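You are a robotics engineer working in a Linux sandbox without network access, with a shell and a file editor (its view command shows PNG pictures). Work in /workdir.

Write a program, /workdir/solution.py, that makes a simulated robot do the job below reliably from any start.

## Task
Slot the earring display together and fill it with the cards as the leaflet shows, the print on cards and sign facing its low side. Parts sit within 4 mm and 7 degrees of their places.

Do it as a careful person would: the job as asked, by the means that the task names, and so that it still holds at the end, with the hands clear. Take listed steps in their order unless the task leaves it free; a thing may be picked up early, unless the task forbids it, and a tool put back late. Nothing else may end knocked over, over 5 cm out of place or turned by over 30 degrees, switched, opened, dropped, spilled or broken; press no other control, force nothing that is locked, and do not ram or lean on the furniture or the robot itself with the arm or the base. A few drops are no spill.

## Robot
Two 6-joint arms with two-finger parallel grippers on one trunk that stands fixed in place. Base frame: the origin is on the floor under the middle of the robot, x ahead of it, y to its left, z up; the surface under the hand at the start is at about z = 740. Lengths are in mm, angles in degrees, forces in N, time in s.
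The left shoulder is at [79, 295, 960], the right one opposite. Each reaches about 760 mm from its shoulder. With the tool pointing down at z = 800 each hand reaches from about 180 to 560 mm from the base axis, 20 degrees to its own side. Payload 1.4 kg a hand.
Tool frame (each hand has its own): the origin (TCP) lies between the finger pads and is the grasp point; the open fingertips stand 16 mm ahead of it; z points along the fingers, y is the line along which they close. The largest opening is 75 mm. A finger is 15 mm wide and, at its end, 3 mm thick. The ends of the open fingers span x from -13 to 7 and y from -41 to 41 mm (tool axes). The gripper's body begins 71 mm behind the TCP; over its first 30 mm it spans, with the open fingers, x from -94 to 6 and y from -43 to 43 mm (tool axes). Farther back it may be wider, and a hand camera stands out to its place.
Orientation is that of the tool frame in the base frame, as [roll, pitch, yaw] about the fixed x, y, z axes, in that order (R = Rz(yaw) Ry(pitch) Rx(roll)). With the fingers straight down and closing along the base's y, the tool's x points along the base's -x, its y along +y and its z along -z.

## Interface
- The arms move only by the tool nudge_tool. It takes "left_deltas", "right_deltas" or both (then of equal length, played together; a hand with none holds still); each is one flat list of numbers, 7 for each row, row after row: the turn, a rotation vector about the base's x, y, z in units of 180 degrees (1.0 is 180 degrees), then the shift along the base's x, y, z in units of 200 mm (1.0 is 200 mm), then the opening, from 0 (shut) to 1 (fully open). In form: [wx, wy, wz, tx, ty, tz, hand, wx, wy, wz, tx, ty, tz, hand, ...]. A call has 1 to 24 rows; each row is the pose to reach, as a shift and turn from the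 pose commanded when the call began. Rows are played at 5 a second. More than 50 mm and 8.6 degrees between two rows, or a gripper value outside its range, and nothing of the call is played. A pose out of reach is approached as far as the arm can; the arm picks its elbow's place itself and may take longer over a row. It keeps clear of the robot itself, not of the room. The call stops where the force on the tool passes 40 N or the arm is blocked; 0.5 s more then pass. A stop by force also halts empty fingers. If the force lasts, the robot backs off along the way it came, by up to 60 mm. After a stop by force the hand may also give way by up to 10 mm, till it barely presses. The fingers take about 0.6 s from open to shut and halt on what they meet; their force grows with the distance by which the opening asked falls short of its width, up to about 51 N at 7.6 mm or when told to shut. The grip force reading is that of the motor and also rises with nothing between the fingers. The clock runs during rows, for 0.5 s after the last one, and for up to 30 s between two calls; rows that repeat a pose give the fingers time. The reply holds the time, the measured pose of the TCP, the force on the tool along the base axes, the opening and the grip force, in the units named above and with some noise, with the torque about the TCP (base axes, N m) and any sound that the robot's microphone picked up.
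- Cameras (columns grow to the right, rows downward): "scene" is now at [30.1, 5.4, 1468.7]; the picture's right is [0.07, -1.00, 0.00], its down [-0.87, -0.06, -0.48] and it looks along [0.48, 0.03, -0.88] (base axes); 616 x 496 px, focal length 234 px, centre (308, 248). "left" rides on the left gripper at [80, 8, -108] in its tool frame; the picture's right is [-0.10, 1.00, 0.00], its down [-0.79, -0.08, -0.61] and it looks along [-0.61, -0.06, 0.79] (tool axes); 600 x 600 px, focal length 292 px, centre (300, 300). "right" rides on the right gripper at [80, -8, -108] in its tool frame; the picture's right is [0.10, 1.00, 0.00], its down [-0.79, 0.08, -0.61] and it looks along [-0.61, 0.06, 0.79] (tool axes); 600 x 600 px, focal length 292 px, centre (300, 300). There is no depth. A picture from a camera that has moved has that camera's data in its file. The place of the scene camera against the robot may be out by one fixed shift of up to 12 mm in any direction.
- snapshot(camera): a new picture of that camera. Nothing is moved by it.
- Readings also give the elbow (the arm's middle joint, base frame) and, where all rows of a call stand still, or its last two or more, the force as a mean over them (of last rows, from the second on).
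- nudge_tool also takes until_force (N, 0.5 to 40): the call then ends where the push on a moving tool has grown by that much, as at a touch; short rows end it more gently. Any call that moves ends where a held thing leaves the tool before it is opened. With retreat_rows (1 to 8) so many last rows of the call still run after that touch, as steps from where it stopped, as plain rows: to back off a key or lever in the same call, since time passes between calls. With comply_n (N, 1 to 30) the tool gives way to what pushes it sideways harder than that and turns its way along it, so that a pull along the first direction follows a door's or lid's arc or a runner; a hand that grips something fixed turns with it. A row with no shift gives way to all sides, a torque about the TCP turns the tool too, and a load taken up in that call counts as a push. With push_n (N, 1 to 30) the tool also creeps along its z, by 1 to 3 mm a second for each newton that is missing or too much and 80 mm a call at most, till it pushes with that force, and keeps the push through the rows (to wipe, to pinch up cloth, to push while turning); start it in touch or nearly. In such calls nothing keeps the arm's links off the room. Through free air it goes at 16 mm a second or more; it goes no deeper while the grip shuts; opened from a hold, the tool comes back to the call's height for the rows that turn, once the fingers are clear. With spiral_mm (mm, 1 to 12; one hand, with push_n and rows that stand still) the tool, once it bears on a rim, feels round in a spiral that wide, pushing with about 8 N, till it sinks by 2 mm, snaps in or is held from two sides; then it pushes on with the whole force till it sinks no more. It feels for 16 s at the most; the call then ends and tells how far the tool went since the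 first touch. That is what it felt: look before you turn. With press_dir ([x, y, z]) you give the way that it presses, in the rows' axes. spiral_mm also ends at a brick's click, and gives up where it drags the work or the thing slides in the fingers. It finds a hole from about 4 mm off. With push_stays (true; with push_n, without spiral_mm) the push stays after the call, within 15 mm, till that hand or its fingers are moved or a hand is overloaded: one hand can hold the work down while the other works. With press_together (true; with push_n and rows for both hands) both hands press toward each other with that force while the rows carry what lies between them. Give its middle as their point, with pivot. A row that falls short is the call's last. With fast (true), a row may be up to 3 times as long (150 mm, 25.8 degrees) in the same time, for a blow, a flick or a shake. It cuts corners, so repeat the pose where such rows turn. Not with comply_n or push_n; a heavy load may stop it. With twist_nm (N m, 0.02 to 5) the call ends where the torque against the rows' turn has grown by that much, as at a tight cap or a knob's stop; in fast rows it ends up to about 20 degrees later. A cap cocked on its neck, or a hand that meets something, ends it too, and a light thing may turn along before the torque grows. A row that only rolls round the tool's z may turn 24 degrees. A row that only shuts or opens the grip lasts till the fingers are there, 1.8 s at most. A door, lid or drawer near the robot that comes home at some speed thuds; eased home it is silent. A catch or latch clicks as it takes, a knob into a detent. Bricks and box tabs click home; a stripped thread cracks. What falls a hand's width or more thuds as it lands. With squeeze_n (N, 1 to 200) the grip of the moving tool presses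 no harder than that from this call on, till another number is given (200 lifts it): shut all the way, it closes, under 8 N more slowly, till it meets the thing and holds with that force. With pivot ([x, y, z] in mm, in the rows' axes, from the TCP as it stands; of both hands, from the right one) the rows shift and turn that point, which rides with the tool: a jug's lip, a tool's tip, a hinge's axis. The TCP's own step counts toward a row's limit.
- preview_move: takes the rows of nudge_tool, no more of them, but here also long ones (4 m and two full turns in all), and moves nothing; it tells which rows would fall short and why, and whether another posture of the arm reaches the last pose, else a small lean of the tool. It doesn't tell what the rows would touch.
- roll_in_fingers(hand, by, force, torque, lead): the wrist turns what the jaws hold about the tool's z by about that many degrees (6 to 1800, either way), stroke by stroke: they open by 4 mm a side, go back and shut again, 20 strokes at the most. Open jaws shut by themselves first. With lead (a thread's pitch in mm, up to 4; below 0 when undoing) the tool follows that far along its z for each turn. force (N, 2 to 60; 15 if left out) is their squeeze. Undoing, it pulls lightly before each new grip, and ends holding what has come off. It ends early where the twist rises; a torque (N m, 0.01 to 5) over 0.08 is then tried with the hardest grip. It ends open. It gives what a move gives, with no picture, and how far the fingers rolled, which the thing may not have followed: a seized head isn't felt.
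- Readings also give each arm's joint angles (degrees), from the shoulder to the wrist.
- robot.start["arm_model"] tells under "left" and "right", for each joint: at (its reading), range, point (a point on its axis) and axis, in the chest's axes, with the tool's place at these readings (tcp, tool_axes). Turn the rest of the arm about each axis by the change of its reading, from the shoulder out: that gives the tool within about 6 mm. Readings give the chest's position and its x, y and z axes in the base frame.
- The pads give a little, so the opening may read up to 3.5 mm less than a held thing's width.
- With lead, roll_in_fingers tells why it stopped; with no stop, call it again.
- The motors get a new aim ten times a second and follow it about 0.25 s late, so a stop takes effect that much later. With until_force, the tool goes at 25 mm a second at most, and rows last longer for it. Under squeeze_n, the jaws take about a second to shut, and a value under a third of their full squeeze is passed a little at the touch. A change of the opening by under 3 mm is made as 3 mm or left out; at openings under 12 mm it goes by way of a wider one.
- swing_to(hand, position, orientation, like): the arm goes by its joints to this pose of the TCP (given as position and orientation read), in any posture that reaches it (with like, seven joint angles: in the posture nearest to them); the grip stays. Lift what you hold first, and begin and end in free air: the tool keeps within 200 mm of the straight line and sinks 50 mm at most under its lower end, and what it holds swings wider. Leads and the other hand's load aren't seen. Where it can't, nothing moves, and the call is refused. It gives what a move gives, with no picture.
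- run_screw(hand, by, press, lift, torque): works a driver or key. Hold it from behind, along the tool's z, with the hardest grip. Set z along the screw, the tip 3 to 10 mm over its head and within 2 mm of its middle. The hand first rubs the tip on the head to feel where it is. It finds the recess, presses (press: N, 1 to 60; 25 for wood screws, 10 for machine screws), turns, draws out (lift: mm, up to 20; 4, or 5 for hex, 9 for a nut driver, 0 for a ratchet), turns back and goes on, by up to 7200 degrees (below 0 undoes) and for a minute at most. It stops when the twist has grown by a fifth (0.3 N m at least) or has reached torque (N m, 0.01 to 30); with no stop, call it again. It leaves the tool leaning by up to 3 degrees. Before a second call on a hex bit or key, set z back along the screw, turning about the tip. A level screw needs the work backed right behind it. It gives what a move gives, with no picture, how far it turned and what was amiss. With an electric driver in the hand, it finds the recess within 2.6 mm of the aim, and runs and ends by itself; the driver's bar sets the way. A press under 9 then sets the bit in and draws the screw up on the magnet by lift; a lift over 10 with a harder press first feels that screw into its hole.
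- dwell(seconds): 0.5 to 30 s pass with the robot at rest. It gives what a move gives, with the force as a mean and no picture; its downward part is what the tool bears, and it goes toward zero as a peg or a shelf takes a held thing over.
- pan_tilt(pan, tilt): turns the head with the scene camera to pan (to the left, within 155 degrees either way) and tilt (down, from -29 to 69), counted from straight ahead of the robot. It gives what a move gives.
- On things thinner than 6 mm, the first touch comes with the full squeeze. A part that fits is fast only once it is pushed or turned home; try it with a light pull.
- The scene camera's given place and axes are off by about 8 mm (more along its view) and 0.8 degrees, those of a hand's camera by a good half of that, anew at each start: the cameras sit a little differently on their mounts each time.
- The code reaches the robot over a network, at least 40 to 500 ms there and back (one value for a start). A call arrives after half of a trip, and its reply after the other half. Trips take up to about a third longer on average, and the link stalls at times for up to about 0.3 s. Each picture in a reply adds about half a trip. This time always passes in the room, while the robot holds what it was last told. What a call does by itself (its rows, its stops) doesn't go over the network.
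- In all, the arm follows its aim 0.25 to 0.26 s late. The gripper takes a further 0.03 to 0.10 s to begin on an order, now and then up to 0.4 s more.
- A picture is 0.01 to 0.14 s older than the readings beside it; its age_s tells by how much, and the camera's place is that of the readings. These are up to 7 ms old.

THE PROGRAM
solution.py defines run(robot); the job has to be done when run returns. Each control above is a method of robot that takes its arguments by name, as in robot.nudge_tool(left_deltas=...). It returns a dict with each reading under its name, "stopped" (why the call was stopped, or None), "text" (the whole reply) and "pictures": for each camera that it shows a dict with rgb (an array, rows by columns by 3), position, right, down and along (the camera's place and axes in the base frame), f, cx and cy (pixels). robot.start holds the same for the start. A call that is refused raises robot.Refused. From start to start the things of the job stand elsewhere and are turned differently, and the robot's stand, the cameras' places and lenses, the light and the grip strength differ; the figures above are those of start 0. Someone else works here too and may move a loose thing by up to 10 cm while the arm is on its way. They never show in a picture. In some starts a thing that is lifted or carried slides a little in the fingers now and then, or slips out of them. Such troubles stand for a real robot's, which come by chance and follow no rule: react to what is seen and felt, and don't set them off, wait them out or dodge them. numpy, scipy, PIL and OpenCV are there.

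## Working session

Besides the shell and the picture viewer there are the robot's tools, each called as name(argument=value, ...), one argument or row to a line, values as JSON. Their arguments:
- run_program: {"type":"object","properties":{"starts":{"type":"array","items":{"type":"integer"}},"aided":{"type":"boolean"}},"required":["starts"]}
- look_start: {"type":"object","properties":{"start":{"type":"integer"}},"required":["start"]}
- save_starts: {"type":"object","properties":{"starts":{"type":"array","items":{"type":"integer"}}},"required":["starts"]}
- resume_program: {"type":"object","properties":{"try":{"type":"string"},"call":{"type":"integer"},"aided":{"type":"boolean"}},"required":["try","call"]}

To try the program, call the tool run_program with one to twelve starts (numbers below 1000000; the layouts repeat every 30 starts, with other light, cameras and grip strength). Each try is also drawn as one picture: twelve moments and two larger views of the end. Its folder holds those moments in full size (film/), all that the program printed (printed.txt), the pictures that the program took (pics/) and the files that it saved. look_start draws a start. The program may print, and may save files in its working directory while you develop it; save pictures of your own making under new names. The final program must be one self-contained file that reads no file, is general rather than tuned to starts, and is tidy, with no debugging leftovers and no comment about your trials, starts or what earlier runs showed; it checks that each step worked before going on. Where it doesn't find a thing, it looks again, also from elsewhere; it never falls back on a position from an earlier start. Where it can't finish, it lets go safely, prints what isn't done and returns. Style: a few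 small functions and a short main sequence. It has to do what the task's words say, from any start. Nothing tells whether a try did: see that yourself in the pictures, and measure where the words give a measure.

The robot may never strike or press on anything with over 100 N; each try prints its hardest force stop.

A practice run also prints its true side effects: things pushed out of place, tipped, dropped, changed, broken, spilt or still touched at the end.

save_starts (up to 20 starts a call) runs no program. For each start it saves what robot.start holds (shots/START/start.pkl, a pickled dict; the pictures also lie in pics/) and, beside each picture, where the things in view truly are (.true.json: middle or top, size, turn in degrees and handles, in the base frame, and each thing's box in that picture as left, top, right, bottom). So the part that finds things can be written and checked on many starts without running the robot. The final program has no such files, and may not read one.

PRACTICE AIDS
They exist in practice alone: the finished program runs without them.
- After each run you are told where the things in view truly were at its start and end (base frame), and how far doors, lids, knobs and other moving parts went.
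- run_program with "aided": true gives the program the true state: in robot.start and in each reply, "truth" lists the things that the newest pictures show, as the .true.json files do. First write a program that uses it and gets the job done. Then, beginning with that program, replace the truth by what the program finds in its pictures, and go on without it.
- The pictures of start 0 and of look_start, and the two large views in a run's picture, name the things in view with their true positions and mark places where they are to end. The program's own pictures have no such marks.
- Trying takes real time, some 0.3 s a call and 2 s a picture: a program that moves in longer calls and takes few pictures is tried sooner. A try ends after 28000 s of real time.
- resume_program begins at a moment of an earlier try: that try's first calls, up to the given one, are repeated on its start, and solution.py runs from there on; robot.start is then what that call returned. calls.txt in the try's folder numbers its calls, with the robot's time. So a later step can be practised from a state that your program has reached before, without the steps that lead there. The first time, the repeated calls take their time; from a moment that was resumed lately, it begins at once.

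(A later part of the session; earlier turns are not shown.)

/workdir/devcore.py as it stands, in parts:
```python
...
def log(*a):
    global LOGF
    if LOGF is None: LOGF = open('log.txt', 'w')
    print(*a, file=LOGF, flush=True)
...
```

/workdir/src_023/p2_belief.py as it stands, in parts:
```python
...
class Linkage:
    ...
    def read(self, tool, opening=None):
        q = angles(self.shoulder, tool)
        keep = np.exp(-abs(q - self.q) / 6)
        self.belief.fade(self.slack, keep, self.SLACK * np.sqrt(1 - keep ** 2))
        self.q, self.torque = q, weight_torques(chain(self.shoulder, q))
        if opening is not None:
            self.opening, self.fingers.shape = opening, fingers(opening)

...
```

```bash
cd /workdir && cp -r src src_023
cat > sm.py <<'E'
# sm.py RUN : summary of logs
import sys,glob,re
for run in sorted(glob.glob(f'runs/{int(sys.argv[1]):03d}_*')):
    if len(sys.argv)>2 and run.split('start')[1] not in sys.argv[2:]: continue
    L=open(run+'/log.txt').read().split('\n');out=[];n=0;pr=0
    for l in L:
        w=l.split()
        if not w: continue
        if w[0]=='STEP': out.append('|')
        elif 'close_on' in l: out.append(w[3][:2]+('!' if 'False' in l else ''))
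        elif w[0]=='insert' and 'sm' : pass
        elif w[0]=='pressed': out[-1]+='p'
        elif w[0]=='DOWN': out[-1]+='v'
        elif w[0]=='RESEAT': out.append('RESEAT('+' '.join(w[1:])+')')
        elif w[0]=='TROUBLE': out.append('TROUBLE('+' '.join(w[1:])[-60:]+')')
        elif 'locate' in l and len(out)>1: out.append('LOC('+w[3]+(' F' if 'False' in l else '')+')')
    print(run[5:],' '.join(out))
E
python3 sm.py 23; for s in 3 8 19 25 28; do grep STATE runs/023_start$s/log.txt | tail -1 | cut -c1-200; done
```

```text
023_start13 | | ba | sip sipp | rapp rap TROUBLE(the right arm fell short) LOC(rail F) LOC(rail F) LOC(rail F) LOC(rail F) LOC(rail) LOC(base F) LOC(base) TROUBLE(the display has been moved) LOC(rail F) LOC(rail F) LOC(rail F) LOC(rail F) LOC(rail) RESEAT(rail [0.8 0.5 0.6 0.1 -1.1 -0.0]) rap RESEAT(rail [0.3 -0.2 1.2 -0.1 1.0 -0.1]) rap RESEAT(rail [-0.0 0.2 1.4 0.5 -1.0 0.1]) rap TROUBLE(the right arm fell short) LOC(rail F) LOC(rail F) LOC(rail F) LOC(rail F) LOC(rail) TROUBLE(the right arm fell short) LOC(rail F) LOC(rail F) LOC(rail F) LOC(rail F) LOC(rail) TROUBLE(the right arm fell short) LOC(rail F) LOC(rail F) LOC(rail F) LOC(rail F) LOC(rail) TROUBLE(the right arm fell short) an 11
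023_start19 | | ra ba | sip sip | rap rapp LOC(rail) ra! rap RESEAT(rail [-0.0 -0.1 1.2 -1.4 -0.6 -0.1]) rapp RESEAT(rail [-0.2 0.0 1.8 0.2 -1.2 -0.1]) rap | gr rep rep rep | yep yep yep | grp grp gr grp | sip |
023_start25 | | ba | sip sip | rapp rap RESEAT(rail [1.4 0.1 1.5 -1.3 -1.1 -0.2]) rapp RESEAT(rail [0.4 -0.0 2.7 0.3 1.9 0.0]) rap RESEAT(rail [0.4 0.0 1.5 -0.7 -1.1 -0.2]) rap RESEAT(rail [0.2 0.1 2.2 0.2 1.5 0.0]) rap RESEAT(rail [0.1 0.0 1.4 -1.4 -0.9 -0.1]) rap RESEAT(rail [-0.1 0.1 1.5 0.2 1.1 0.0]) rap TROUBLE(the rail does not sit right) rap RESEAT(rail [-0.0 0.2 2.1 0.1 1.3 -0.1]) rap RESEAT(rail [0.0 -0.1 1.5 -0.2 -1.0 -0.1]) rap RESEAT(rail [0.1 0.3 1.7 1.1 0.9 -0.1]) rap | gr rep rep rep rep | yep yep yep | grp grp grp | sip |
023_start28 | | ra ra ba | sip sip | LOC(rail) ra! rappppppppppppp rap RESEAT(rail [0.6 -0.1 1.8 -0.3 -1.0 -0.1]) rap RESEAT(rail [0.4 0.1 2.3 0.5 1.5 -0.1]) rap RESEAT(rail [0.2 0.0 1.6 -1.3 -0.9 -0.2]) rap RESEAT(rail [0.3 0.1 2.0 0.2 1.1 -0.0]) rap RESEAT(rail [0.4 -0.1 1.5 -0.3 -1.0 -0.1]) rap RESEAT(rail [0.4 0.1 2.4 -0.2 1.1 -0.1]) rap TROUBLE(the rail does not sit right) RESEAT(rail [0.8 0.1 1.0 -0.2 -1.1 -0.1]) rap RESEAT(rail [0.1 0.1 2.2 0.0 1.2 -0.1]) rap RESEAT(rail [0.3 -0.1 1.6 -1.1 -0.9 -0.2]) rap RESEAT(rail [0.2 0.2 1.5 0.1 0.8 -0.1]) rap RESEAT(rail [0.1 -0.2 1.2 -1.1 -0.8 -0.2]) rap RESEAT(rail [0.1 0.1 1.4 0.1 0.9 -0.1]) rapp TROUBLE(the rail does not sit right) rap | gr rep rep rep | yep yep yep | grp grp gr grp | sip | LOC(base F) LOC(base) TROUBLE(the display has been moved)
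023_start3 | | ra ba | sip sip | rappp rapppp rapppp | rep rep rep | yep yep yep | grp grp grpppppppppp | sip |
023_start8 | | ra ba | sip sip | rapp rapppppppppp ra TROUBLE(ng left the tool; the commanded pose is now the measured one) LOC(rail) LOC(rail F) LOC(rail) ra! rap RESEAT(rail [-0.2 0.0 1.8 -0.0 -0.8 0.2]) rap | gr rep rep reppppppp | yep yep yep | grp grp gr grp | sip |
  STATE side h-0.1 x-0.1 r1.9; side h-0.0 x-0.3 r0.8; rail h0.5 x0.5 r-1.3; rail h-0.1 x0.7 r0.4; rail h0.1 x-0.2 r0.2; sign h0.8 x1.4 r-0.2;
  STATE side h0.0 x0.1 r2.6; side h0.3 x-0.0 r0.9; rail h-0.2 x0.5 r0.2; rail h-0.1 x0.2 r0.2; rail h0.2 x0.0 r-0.1; sign h0.6 x1.5 r-0.4;
  STATE side h0.0 x0.3 r0.5; side h0.2 x-0.0 r-1.1; rail h-0.1 x0.1 r0.4; rail h0.3 x-0.2 r-0.0; rail h-0.4 x0.3 r0.1; sign h0.6 x-0.0 r-0.5;
  STATE side h0.2 x-0.3 r1.5; side h-0.1 x-0.1 r-0.3; rail h0.3 x0.6 r0.2; rail h0.7 x-0.2 r0.2; rail h0.5 x-0.1 r-0.0; sign h0.5 x1.6 r1.2;
  STATE side h0.3 x-0.0 r1.0; side h0.2 x0.0 r0.0; rail h-0.3 x0.6 r0.4; rail h-0.1 x0.2 r0.2; rail h0.1 x-0.2 r-0.2; sign h0.3 x-0.2 r-0.0;
```

View /workdir/runs/023_start19/film.png

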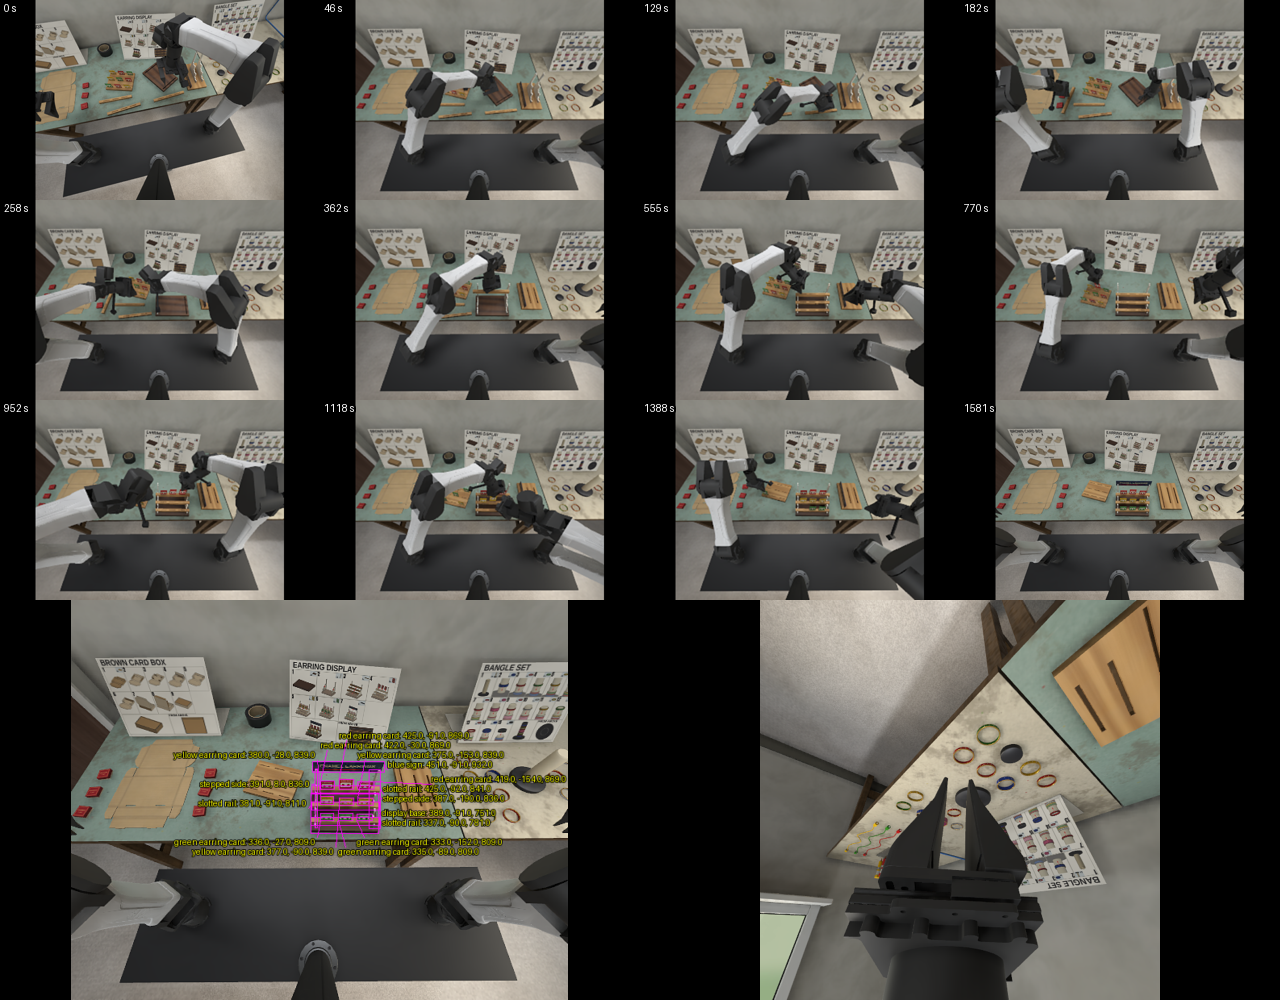

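```bash
cd /workdir && wc -l src/*
```

```text
  174 src/p1_geometry.py
  204 src/p2_belief.py
  244 src/p3_vision.py
  112 src/p4_arm.py
  207 src/p5_bench.py
  124 src/p6_survey.py
  293 src/p7_handling.py
  297 src/p8_job.py
 1655 total
```

```bash
cd /workdir && cat src/p7*
```

```text
# ---------------------------------------------------------------- taking and setting in parts

def grips(spots, tilts, frames=(np.eye(4),)):
    """Tool poses on a board's faces, tilted in its plane, each with how unhandy it is."""
    return [(cost + abs(tilt) / 20, frame @ pose(x, 0, z, rz=flip) @ pose(ry=180 - tilt * np.cos(flip * RAD)))
            for frame in frames for x, z, cost in spots for tilt in tilts for flip in (0, 180)]


# how a part is held: the grips, and the fingers' gap, open and shut
Handle = namedtuple("Handle", "grips opening width")
HANDLES = {
    SIDE: Handle(grips([(22, 88, 0), (25, 95, 0.5), (15, 82, 0.5), (32, 86, 0.5)], (25, 32, 39, 46, 53))
                 + grips([(62, 168, 9), (-8, 58, 9), (-52, 31, 9)], (0, -20, 20, -40, 40)), 20, 6),
    RAIL: Handle(grips([(x, z, abs(x) / 25 + z - 20) for x in (0, -30, 30, -60, 60) for z in (20, 23)], (0, -15, 15, -28, 28, -40, 40))
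                 + grips([(x, 13, 8 + abs(x) / 25) for x in (0, -50, 50)], (0, -25, 25),
                         [pose(z=8 + abs(lean) / 6, rx=lean) for lean in (-32, -22, -12, 12, 22, 32)]), 32, 18),
    CARD: Handle(grips([(0, 59, 0)], (0, -10, 10, -20, 20, -30, 30, -38, 38)), 14, 1.5),
    SIGN: Handle(grips([(x, 42, abs(x) / 25) for x in (0, -25, 25, -50, 50)], (0, -12, 12, -24, 24, -36, 36, -48, 48)), 16, 3),
    BASE: Handle(grips([(x, 29, abs(x) / 40) for x in (0, -40, 40)], (0, -20, 20, -35, 35),
                       [pose(112, rz=90), pose(-112, rz=-90)]), 22, 12.5)}
Plan = namedtuple("Plan", "arm grip cost spare goal merit", defaults=(None, 0))
# where to try a part next that has not gone in, along and across its slot
NUDGES = [(0, 0), (0, 0), (0, 0.8), (0, -0.8), (1.2, 0), (-1.2, 0), (0, 1.6), (0, -1.6)] * 2


class Seat:
    """Where a part belongs: on one thing or across two, how deep it sinks there, and with what force."""

    def __init__(self, bearers, place, depth, force):
        self.bearers, self.place, self.depth, self.force = bearers, place, depth, force
        self.parent = bearers[0] if len(bearers) == 1 else bearers[0].parent
        self.anchors = list({self.parent.bearer, *bearers})

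    @property
    def pose(self):
        if len(self.bearers) == 1:
            return self.parent.pose @ self.place
        a, b = ((side.pose @ self.place)[:3, 3] for side in self.bearers)
        along = unit(b - a)
        across = unit(np.cross(self.parent.pose[:3, 2], along))
        return np.r_[np.c_[along, across, np.cross(along, across), (a + b) / 2], [(0, 0, 0, 1)]]

    def offset(self, part):
        return unpose(inv(self.pose) @ part.pose)

    def height(self, part):
        """How far the higher end of a part is from being home."""
        off = self.offset(part)
        return off[2] + abs(off[4]) * RAD * min(part.shape.size[0] / 2, 100)

    def holds(self, part):
        return abs(self.height(part)) < 2.2 and (abs(self.offset(part)) < (2.8, 2.5, 2.5, 6, 3, 3)).all()


def reach(arm, tool):
    """How many degrees the joints have to spare at a tool pose and a little over it."""
    spare = arm.leeway(arm.joints(tool))
    return spare if spare < 0 else min(spare, arm.leeway(arm.joints(raised(tool, 28))), 12)


def aimed(plan, goal):
    """A plan carried on to a goal; a stretched arm is not steady there, and a leaning hand is only good on the table."""
    tool = goal @ plan.grip
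    spare = min(plan.spare, reach(plan.arm, tool))
    if spare < 0.5 or (abs(plan.grip[2, 1]) > 0.1 and goal[2, 3] > TABLE_Z + 5):
        return plan._replace(merit=-99)
    return plan._replace(goal=goal, merit=spare / 2 - plan.cost - max(66 - plan.arm.joints(tool)[2], 0) / 8)


class Handling(Survey):
    """Takes parts from where they are to their seats."""

    def takings(self, part, shift=np.eye(4)):
        """The arms and grips that reach a part, or would after a shift."""
        if part.parent in self.arms:
            return [Plan(part.parent, inv(part.seat), 0, 12)]
        plans = [Plan(arm, grip, cost, reach(arm, shift @ level(part.pose) @ grip))
                 for arm in self.arms if not arm.held for cost, grip in HANDLES[part.shape].grips]
        return [plan for plan in plans if plan.spare > 0.5]

    def bare_way(self, arm, part, place, tool):
        """The way of the open hand from a part at a place out to free air, and the room on it."""
        solids = moved(place, part.shape.solids) if part is not self.base else NOTHING
        clear = self.clearance(arm, [part], solids, alone=True)
        return self.way_out(arm, clear, tool, jaws(HANDLES[part.shape].opening))

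    def laden_way(self, arm, part, place, tool):
        """The way of the hand with a part from over a place out to free air, and the room on it."""
        hand = np.concatenate([jaws(part.shape.size[1]), moved(inv(tool) @ place, part.shape.solids)])
        return self.way_out(arm, self.clearance(arm, [part], alone=True), tool, hand, 20)

    def plan(self, part, goals, near=None):
        """The best way of holding a part on its way to one of these poses, or where it is near a point; or None."""
        here, best = level(part.pose), None
        options = [aimed(plan, goal) for plan in self.takings(part) for goal in goals]
        if near is not None:
            options = [plan._replace(merit=plan.merit - norm((here @ plan.grip)[:2, 3] - near[:2]) / 8) for plan in options]
        for plan in sorted((plan for plan in options if plan.merit > -99), key=lambda plan: -plan.merit):
            room, need = 8, max(best.merit - plan.merit, 0) if best else 0
            for way in (self.bare_way, self.laden_way)[:1 if near is not None else 2]:
                for place in (plan.goal, here)[:1 if plan.arm.held else 2]:
                    if room > need:
                        room = min(room, way(plan.arm, part, place, place @ plan.grip)[1])
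            if room > need:
                best = plan._replace(merit=plan.merit + room)
        return best

    def withdraw(self, arm, part):
        """Open the fingers and take them away from a part."""
        arm.grip(HANDLES[part.shape].opening)
        way = self.bare_way(arm, part, part.pose, arm.pose)[0]
        arm.follow(way[1:] if way else [arm.joints(raised(arm.pose, height)) for height in (10, 25, 40)], pace=16)
        arm.claim = NOTHING

    def close_on(self, part, plan):
        """Put the fingers round a part and shut them; False if it is not there."""
        arm, grip, handle, bearer = plan.arm, plan.grip, HANDLES[part.shape], part.bearer
        way = self.bare_way(arm, part, level(part.pose), level(part.pose) @ grip)[0]
        if way is None:
            return False
        arm.grip(handle.opening)
        self.travel(arm, way[-1], way)
        if not self.confirm(arm, bearer):
            return False
        way = self.bare_way(arm, part, level(part.pose), level(part.pose) @ grip)[0] or way
        if len(way) > 4:
            arm.follow(way[:2:-1], pace=16)
            if not self.confirm(arm, bearer):
                return False
        over = arm.tool(way[2])[:3, 3] - arm.tool(way[0])[:3, 3]
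        arm.hover(pose(*over) @ level(part.pose), grip, (1.5, 1.0, 2.5, 1, 1, 1))
        arm.pull(level(part.pose) @ grip)
        if (arm.pose @ inv(grip) - part.pose)[2, 3] > 1.5:
            arm.pull(level(part.pose) @ grip)
        off = unpose(grip @ inv(arm.pose) @ part.pose) * (1, 0, 1, 0, 1, 0)
        arm.grip(0)
        self.touch(bearer, 4)
        if not max(handle.width - 2.5, 0.3) < arm.opening < handle.width * (1 + abs(grip[2, 1])) + 1.5:
            self.withdraw(arm, part)
            return False
        part.put(arm, inv(grip) @ pose(*off), 1.3 * PINCHED)
        arm.held = part
        return True

    def take(self, part, goals):
        """Lift a part so that it can go to one of these poses; gives the arm and that pose."""
        for _ in range(4):
            plan = self.plan(part, goals())
            if plan is None:
                raise Trouble(f"the {part.name} is out of reach")
            arm = plan.arm
            if not arm.held and self.close_on(part, plan):
                self.seats.pop(part, None)
                rise = [arm.joints(raised(arm.pose, height)) for height in (4, 10)]
                arm.follow(rise + (self.laden_way(arm, part, part.pose, arm.pose)[0] or []), pace=12)
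            if arm.held:
                return arm, plan.goal
        raise Trouble(f"the {part.name} could not be taken")

    def carry(self, arm, part, goal):
        """Bring a held part to the free air by a pose; gives the way on from there."""
        tool = goal @ inv(part.seat)
        way = self.laden_way(arm, part, goal, tool)[0] or [arm.joints(raised(tool, rise)) for rise in (20, 26)]
        if arm.leeway(way[1]) < -2:
            raise Trouble(f"the place of the {part.name} is out of reach")
        self.travel(arm, way[-1], way)
        arm.claim = arm.body(way[0], arm.hand)
        part.doubt(3 * PINCHED)
        return way[:0:-1]

    def release(self, arm, part, parent):
        arm.relax()
        if parent is self.table:
            part.put(parent, self.lying(part.pose), ROUGH)
        else:
            part.put(parent, inv(parent.pose) @ part.pose, 1.5 * SLOTTED[part.shape])
        arm.held = None
        self.withdraw(arm, part)

    def inspect(self, arm, part):
        """See from both hands how a part stands on the display or to it; False if either is not made out."""
        self.touch(self.base, 0.7)
        part.doubt(self.slack(part))
        found = [self.look(self.view(eye)) for eye in (self.other(arm), arm)]
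        return all(max(shares[thing] or 0 for shares in found) > 0.33 for thing in (part, self.base))

    def behold(self, arm, part, seat, elsewhere=False):
        """Bring the other hand to where it sees a part at its seat, and inspect it."""
        for attempt in range(4):
            self.watch(self.other(arm), part, seat.anchors, elsewhere or attempt > 0)
            if self.inspect(arm, part):
                return
            part.doubt(5 * self.slack(part))
            if not self.confirm(self.other(arm), self.base):
                raise Trouble("the display has been moved")
        raise Trouble(f"the {part.name} cannot be made out")

    def press_home(self, arm, part, seat, point):
        """Press on a point, ever harder, until a part that has entered its seat is seen to be home."""
        for force in seat.force * np.array([1, 1.7, 2.3]):
            arm.press(point, force)
            arm.press(point, 1)
            self.inspect(arm, part)
            if not 1.6 < seat.height(part) < seat.depth - 1.5:
                break
        return seat.height(part) < 2

    def lift_out(self, arm, part, seat):
        arm.relax()
        arm.follow([arm.joints(raised(arm.pose, rise)) for rise in np.linspace(2, seat.depth + 9 - seat.offset(part)[2], 4)], pace=10)

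    def insert(self, arm, part, seat):
        """Lower a held part at its seat until it goes in, and press it home."""
        tolerance, drift = np.array([0.7, 0.5, 3, 1.0, 0.6, 60 / part.shape.size[0]]), 0.0
        for attempt, (along, across) in enumerate(NUDGES):
            arm.hover(seat.pose @ pose(along - drift, across, seat.depth + 6), inv(part.seat), 3)
            if attempt % 3 == 2 or not self.inspect(arm, part):
                self.behold(arm, part, seat, elsewhere=True)
            aim = seat.pose @ pose(along - drift, across)
            if not arm.hover(raised(aim, seat.depth + 4.5), inv(part.seat), tolerance):
                continue
            arm.pull(raised(aim, seat.depth - 8) @ inv(part.seat))
            arm.press(part.pose[:3, 3], 3)
            if seat.offset(part)[2] < seat.depth - 2.2:
                if self.press_home(arm, part, seat, part.pose[:3, 3]):
                    return
                drift = np.clip(drift + 0.7 * seat.offset(part)[0], -2, 2) if part.shape is RAIL else 0
            self.lift_out(arm, part, seat)
        raise Trouble(f"the {part.name} does not go in")

    def fit_in(self, part, seat):
        turns = (0, 180) if part.shape is RAIL else (0,)
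        arm, goal = self.take(part, lambda: [seat.pose @ pose(rz=turn) for turn in turns])
        if goal[:3, 0] @ seat.pose[:3, 0] < 0:
            part.put(arm, part.seat @ pose(rz=180), 1.3 * PINCHED)
        way = self.carry(arm, part, seat.pose)
        self.behold(arm, part, seat)
        arm.follow(way, pace=16)
        self.insert(arm, part, seat)
        self.seats[part] = seat
        self.release(arm, part, seat.parent)
        self.inspect(arm, part)
        self.mend()

    def reseat(self, part):
        """Press a part home again, by itself or by a rail on it; or else take it out and set it in anew."""
        seat, load = self.seats[part], [other for other in self.seats if part in self.seats[other].bearers]
        high = moved(part.pose, np.clip(-100 * seat.offset(part)[4], -0.5 * part.shape.size[0], 0.5 * part.shape.size[0]) * np.eye(3)[0])
        plans = [(self.plan(p, [level(p.pose)], high), p) for p in [part] + load if p is part or p.shape is RAIL]
        plan, handle = max(plans, key=lambda p: p[0].merit if p[0] else -99)
        if plan is None:
            raise Trouble(f"the {part.name} does not sit right and is out of reach")
        if self.close_on(handle, plan):
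            arm = plan.arm
            self.behold(arm, part, seat)
            if not (seat.height(part) > 1.6 and self.press_home(arm, part, seat, arm.pose[:3, 3])) and not load:
                del self.seats[part]
                self.lift_out(arm, part, seat)
                self.insert(arm, part, seat)
                self.seats[part] = seat
            self.release(arm, handle, self.seats[handle].parent)
            self.inspect(arm, part)

    def mend(self):
        """See to it that all parts that have been set in sit right."""
        for _ in range(6):
            faulty = [part for part, seat in self.seats.items() if not seat.holds(part)]
            if not faulty:
                return
            self.behold(self.right, faulty[0], self.seats[faulty[0]], elsewhere=True)
            if not self.seats[faulty[0]].holds(faulty[0]):
                self.reseat(faulty[0])
        raise Trouble(f"the {faulty[0].name} does not sit right")

    def recover(self):
        """After a mishap: get the hands clear, and find all that may have moved."""
        for arm in self.arms:
            part, arm.claim = arm.held, NOTHING
            if part and arm.opening < 0.3:
                arm.held = None
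                self.things.remove(part)
                part.put(self.table, self.lying(part.pose), ROUGH)
            elif part is self.base or part in self.seats:
                self.release(arm, part, self.seats[part].parent if part in self.seats else self.table)
            if self.clearance(arm, alone=True)(arm.true_q, arm.hand) < FREE:
                arm.follow([arm.joints(raised(arm.pose, rise)) for rise in (5, 15, 30)], pace=12)
        view = self.overview(0)
        shares = self.look(view)
        for thing in [self.base, self.stand, self.holder] + self.rails:
            if thing.parent is self.table and (shares.get(thing) or 0) < 0.4 and not self.locate(view, thing):
                self.search(thing)
```

```bash
cd /workdir && cat src/p8*
```

```text
# ---------------------------------------------------------------- the display

SIDE_Z = 7.5
NOTCHES = ((36, 85), (-8, 55), (-52, 25))
CARD_Z = 8.0
POST_NOTCH = (62, 162)
HARD = 4.0
# on the base: the two sides, the sign, and the cards in the corners
PLACES = ([pose(x, 0, SIDE_Z, rz=90) for x in (-100, 100)] + [pose(0, POST_NOTCH[0], SIDE_Z + POST_NOTCH[1])]
          + [pose(x, y, SIDE_Z + z + CARD_Z) for x in (-62, 62) for y, z in NOTCHES[::2]])


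def footprint(place, shape, border):
    """Points all over the ground that a thing covers, with a border."""
    x, y = shape.size[:2] / 2 + border
    return moved(place, np.mgrid[-x:x:21j, -y:y:9j, :1].reshape(3, -1).T)


def slide(stops):
    """Close poses on the table through these poses."""
    path = []
    for a, b in zip(stops, stops[1:]):
        shift, turn = (b - a)[:3, 3], heading(inv(a) @ b)
        count = int((norm(shift) + 2 * abs(turn)) / 12) + 1
        path += [pose(*shift * k / count) @ a @ pose(rz=turn * k / count) for k in range(1, count + 1)]
    return path


class Display(Handling):
    """The steps of the leaflet."""

    def __init__(self, robot):
        super().__init__(robot)
        self.drawn = np.zeros(2)

    def holder_shift(self, site, obstacles):
        """The shift of the card holder, if any, after which all cards are easy to bring to a site."""
        def ease(shift):
            return min(max((reach(arm, shift @ level(card.pose) @ grip) - 3 * cost for arm, cost, grip in holds), default=0) for card in cards)
        cards = [card for card in self.cards if card.parent is self.holder]
        holds = [(arm, cost, grip) for arm in self.arms for cost, grip in HANDLES[CARD].grips
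                 if min(max(reach(arm, site @ place @ grip) for place in row) for row in (PLACES[3::2], PLACES[4::2])) > 3]
        shifts = [pose(far * np.cos(turn * RAD), far * np.sin(turn * RAD)) for far in (22, 33, 55, 75) for turn in range(90, 241, 15)]
        shifts = [shift for shift in shifts if gap(moved(shift, self.holder.solids), obstacles) > 8
                  and self.free[cell_of(footprint(shift @ self.holder.pose, CARD_HOLDER, 15))].all()]
        return max([np.eye(4)] + shifts, key=lambda s: min(ease(s), 7) - np.sqrt(norm(s[:3, 3])) / 2 + s[1, 3] / 50)

    def sites(self):
        """Places for the base on the free table, each with how well the hardest part can be set in there."""
        shift = self.holder_shift(pose(350, -20, TABLE_Z, rz=-90), self.stand.solids)
        holders = np.concatenate([self.stand.solids, self.holder.solids, moved(shift, self.holder.solids)])
        frame, hand = np.concatenate([moved(place, SIDE.solids) for place in PLACES[:2]]), np.concatenate([jaws(14), PALM])
        takings = [self.takings(part) for part in self.sides + [self.sign]]
        arm = min(self.arms, key=lambda a: norm((a.shoulder - self.holder.pose)[:2, 3]))
        plans = [plan for plan in self.takings(self.cards[4], shift) if plan.arm is arm]
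        takings += [[plan for plan in plans if gap(moved(place @ plan.grip, hand), frame) > 5] for place in PLACES[3:]]

        def handiness(site):
            merits = []
            for place, plans in zip(PLACES, takings):
                merits.append(-99)
                for plan in plans:
                    if plan.spare / 2 - plan.cost > merits[-1]:
                        merits[-1] = max(merits[-1], aimed(plan, site @ place).merit)
            post = min(norm(moved(site, np.array([-100, 62, 0])) - (shift @ card.pose)[:3, 3]) for card in self.cards)
            return 1.2 * min(merits[:5] + [(post - 85) / 8]) + np.clip(min(merits[5:]), 0, 3)
        sites, tried = [], self.random.uniform((260, -170, -120), (460, 90, -60), (4000, 3))
        for count in (200, 320):
            for x, y, yaw in tried:
                site = pose(x, y, self.table.pose[2, 3], rz=yaw)
                if len(sites) < count and self.free[cell_of(footprint(site, BASE, 2))].all():
                    room = gap(moved(site, BASE.solids), holders)
                    if room > 10:
                        sites.append((handiness(site) + room / 30, site))
            sites.sort(key=lambda s: -s[0])
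            tried = [unpose(site)[[0, 1, 5]] + self.random.normal(0, (8, 8, 3)) for _, site in sites[:10] * 40]
        return sites

    def path_to(self, site):
        """A way for the base to slide to a site past the holders, or None."""
        here, holders = level(self.base.pose), np.concatenate([self.stand.solids, self.holder.solids])
        need = min(13, gap(self.base.solids, holders), gap(moved(site, BASE.solids), holders)) - 1
        for size in np.linspace(0, 1, 60):
            end = site if abs(heading(inv(here) @ site)) < 90 + 20 * size * self.random.normal() else site @ pose(rz=180)
            direct = slide([here, end])
            middle = pose(*self.random.normal(0, 70 * size, 2)) @ direct[len(direct) // 2] @ pose(rz=self.random.normal(0, 40 * size))
            path = slide([here, middle, end])
            if all(gap(moved(place, BASE.solids), holders) > need and self.free[cell_of(footprint(place, BASE, -5))].all() for place in path):
                return path
        return None

    def in_the_way(self, path):
        swept = np.concatenate([moved(place, BASE.solids) for place in path])
        return [rail for rail in self.rails if rail.parent in self.arms] or [rail for rail in self.rails if gap(rail.solids, swept) < 18], swept

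    def choose_path(self):
        """The way of the base to a site where the hands reach all seats."""
        best = -50, None
        for merit, site in self.sites()[::3]:
            for part, place in zip(self.sides + [self.sign], PLACES):
                plan = self.plan(part, [site @ place]) if merit > best[0] else None
                merit = min(merit, plan.merit - 6) if plan else -99
            path = self.path_to(site) if merit > best[0] else None
            if path:
                best = max(best, (merit - len(path) / 30 - 0.2 * len(self.in_the_way(path)[0]), path), key=lambda b: b[0])
        if best[1] is None:
            raise Trouble("there is no place within reach to build the display")
        return best[1]

    def put_aside(self, rail, swept):
        """Lay a rail where it is easy to take and out of the way of the base."""
        others, places = np.concatenate([self.solids(rail), swept]), []
        for x, y, yaw in self.random.uniform((230, -560, -180), (600, 560, 180), (8000, 3)):
            place = pose(x, y, self.table.pose[2, 3], rz=yaw - 10 * np.sin(4 * yaw * RAD))
            room = gap(moved(place, RAIL.solids), others, 45) if self.free[cell_of(footprint(place, RAIL, 14))].all() else 0
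            if room > 26:
                spare = max(reach(arm, place @ grip) for arm in self.arms for _, grip in HANDLES[RAIL].grips[:2])
                places.append((room / 10 + spare - norm((place - rail.pose)[:3, 3]) / 150, place))
        places = [place for _, place in sorted(places, key=lambda p: -p[0])]
        for first in range(0, len(places), 4):
            if self.plan(rail, places[first:first + 4]):
                arm, goal = self.take(rail, lambda: places[first:first + 4])
                way = self.carry(arm, rail, goal)
                self.look(self.view(arm))
                arm.follow(way, pace=16)
                arm.hover(raised(goal, 5), inv(rail.seat), (4, 4, 2.5, 1.5, 0.8, 3))
                arm.pull(raised(arm.pose, goal[2, 3] - rail.pose[2, 3] - 2))
                self.release(arm, rail, self.table)
                return self.confirm(arm, rail)
        raise Trouble("there is no room to put a rail aside")

    def hauling(self, path):
        """The hold on an end wall of the base that takes it farthest along a path."""
        best = -99, None
        for plan in self.takings(self.base):
            arm, clear, steps = plan.arm, self.clearance(plan.arm, [self.base], alone=True), 0
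            for place in path:
                q = arm.joints(place @ plan.grip)
                if arm.leeway(q) < 4 or clear(q, jaws(22)) < 7:
                    break
                steps += 1
            merit = steps + plan.spare / 4 - plan.cost
            if steps and merit > best[0] and self.bare_way(arm, self.base, None, self.base.pose @ plan.grip)[1] > 2:
                best = merit, plan._replace(goal=path[:steps])
        if best[1] is None:
            raise Trouble("the base is out of reach")
        return best[1]

    def haul(self, plan):
        """Slide the base by an end wall."""
        base, arm = self.base, plan.arm
        self.travel(arm, arm.true_q, [arm.joints(place @ plan.grip) for place in plan.goal])
        if not self.close_on(base, plan):
            return False
        for place in plan.goal + plan.goal[-1:] * 4:
            if place is not plan.goal[-1] or norm(unpose(inv(place) @ base.pose)[[0, 1, 5]]) > 3:
                arm.pull(place @ inv(base.seat))
        self.release(arm, base, self.table)
        return self.confirm(arm, base)

    def set_base(self):
        """Slide the base to where both hands can work on it, its front towards the robot."""
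        path = self.choose_path()
        for _ in range(10):
            off = unpose(inv(path[-1]) @ self.base.pose)
            if norm(off[:2]) < 10 and abs(off[5]) < 3:
                if self.base.pose[0, 1] < 0:
                    self.base.put(self.table, self.base.seat @ pose(rz=180), LYING)
                return
            rails, swept = self.in_the_way(path)
            if rails:
                self.put_aside(rails[0], swept)
            else:
                self.haul(self.hauling(path))
                path = self.path_to(path[-1]) or self.choose_path()
        raise Trouble("the base does not slide to its place")

    def set_sides(self):
        self.mend()
        for side, place in zip(self.sides, PLACES):
            if side not in self.seats:
                self.fit_in(side, Seat([self.base], place, 22 - SIDE_Z, 11))

    def set_rails(self):
        """The top rail comes first, as it holds the sides at the right distance for the others."""
        self.mend()
        for number, (y, z) in enumerate(NOTCHES):
            seat, loose = Seat(self.sides, pose(y, 0, z), 10.5, 7), self.rails[number:]
            if loose[0] not in self.seats:
                handy = [rail for rail in loose if self.plan(rail, [seat.pose, seat.pose @ pose(rz=180)])]
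                if not handy:
                    self.put_aside(loose[0], NOTHING)
                self.rails[number:] = sorted(loose, key=lambda rail: rail not in handy)
                self.fit_in(self.rails[number], seat)

    def slots(self, colour):
        """The free seats for cards of a colour."""
        seats = [Seat([self.rails[CARD_COLOURS.index(colour)]], pose(x, 0, CARD_Z), 18 - CARD_Z, 5) for x in (-62, 0, 62)]
        return [seat for seat in seats if all(norm(seat.offset(part)[:3]) > 15 for part in self.seats if part.shape is CARD)]

    def draw_holder(self, shift):
        """Slide the card holder by one of its cards."""
        holder, before = self.holder, self.holder.pose
        cards = sorted(self.group(holder)[1:], key=lambda card: norm(card.local[:2, 3] - (0, -20)))
        card, plan = next(((c, plan) for c in cards if (plan := self.plan(c, [shift @ level(c.pose)]))), (None, None))
        if plan is None or not self.close_on(card, plan):
            raise Trouble("the card holder could not be taken hold of")
        slot, place = pose(*(inv(before) @ card.pose)[:2, 3], 6), shift @ holder.pose
        try:
            for step in slide([holder.pose, place]) + [place] * 3:
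                if step is not place or norm((card.pose - place @ slot)[:2, 3]) > 4:
                    plan.arm.pull(step @ slot @ inv(card.seat))
        finally:
            holder.put(self.table, self.lying(card.pose @ inv(slot)), ROUGH)
            self.drawn += (holder.pose - before)[:2, 3]
            self.release(plan.arm, card, holder)
            card.put(holder, slot, SLOTTED[CARD])
        self.confirm(plan.arm, holder)

    def next_card(self, colour):
        """Share out the free slots among the cards, and give the farthest card with its slot.

        Where a card cannot be brought to a free slot, one that is in already moves on to make room for it.
        """
        def merit(card, seat):
            plan = self.plan(card, [seat.pose])
            return plan.merit if plan else -99
        seats = self.slots(colour)
        cards = [arm.held for arm in self.arms if arm.held] or [c for c in self.cards if c.colour == colour and c not in self.seats]
        merits = np.array([[merit(card, seat) for seat in seats] for card in cards])
        pairs = sorted(zip(*linear_sum_assignment(np.exp(-merits / 4))), key=lambda pair: merits[pair])
        card, seat, worst = cards[pairs[0][0]], seats[pairs[0][1]], merits[pairs[0]]
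        for other in self.seats:
            if (worst < HARD and other.colour == colour and card.parent not in self.arms and merit(other, seat) > HARD
                    and any(aimed(plan, other.pose).merit + 5 > max(worst, 0) for plan in self.takings(card))):
                return other, seat
        k, j = max(np.argwhere(merits > HARD) if worst < HARD < merits.max() else pairs,
                   key=lambda pair: cards[pair[0]].local[1, 3] + merits[tuple(pair)] / 10)
        return cards[k], seats[j]

    def set_cards(self, colour):
        """Draw the holder near if need be, and slide it back before its last card is taken."""
        self.mend()
        while self.slots(colour):
            waiting = len(self.group(self.holder)) - 1
            if waiting > 1 and not any(arm.held for arm in self.arms):
                shift = self.holder_shift(self.base.pose, self.solids(*self.group(self.holder)))
                if shift[:2, 3].any():
                    self.draw_holder(shift)
            elif waiting == 1 and norm(self.drawn) > 38 and not any(arm.held for arm in self.arms):
                self.draw_holder(pose(*unit(self.drawn) * 22 - self.drawn))
            self.fit_in(*self.next_card(colour))

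    def set_sign(self):
        self.mend()
        if self.sign not in self.seats:
            self.fit_in(self.sign, Seat(self.sides, pose(POST_NOTCH[0], 0, POST_NOTCH[1]), 14, 5))

    def check(self):
        """Look the whole display over from both hands, and take them away."""
        for arm in self.arms:
            for rail in self.rails[::2]:
                self.behold(arm, rail, self.seats[rail], elsewhere=True)
            self.mend()
            self.park()

    def persist(self, step, *arguments):
        """Do a step; after a mishap, put things in order and go on with it."""
        for attempts_left in range(5, -1, -1):
            try:
                if attempts_left < 5:
                    self.recover()
                return step(*arguments)
            except Trouble:
                if not attempts_left:
                    raise


def leaflet(display):
    """The steps in their order: what each is called, and how it is done."""
    return ([("finding the parts", display.survey), ("the base", display.set_base), ("the sides", display.set_sides),
             ("the rails", display.set_rails)]
            + [(f"the {colour} cards", display.set_cards, colour) for colour in CARD_COLOURS]
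            + [("the sign", display.set_sign), ("the last check", display.check)])


def run(robot):
    display = Display(robot)
    steps = leaflet(display)
    try:
        while steps:
            display.persist(*steps[0][1:])
            del steps[0]
    except (Trouble, robot.Refused) as trouble:
        print(f"Stopped, as {trouble}. Not done: {', '.join(step[0] for step in steps)}.")
```

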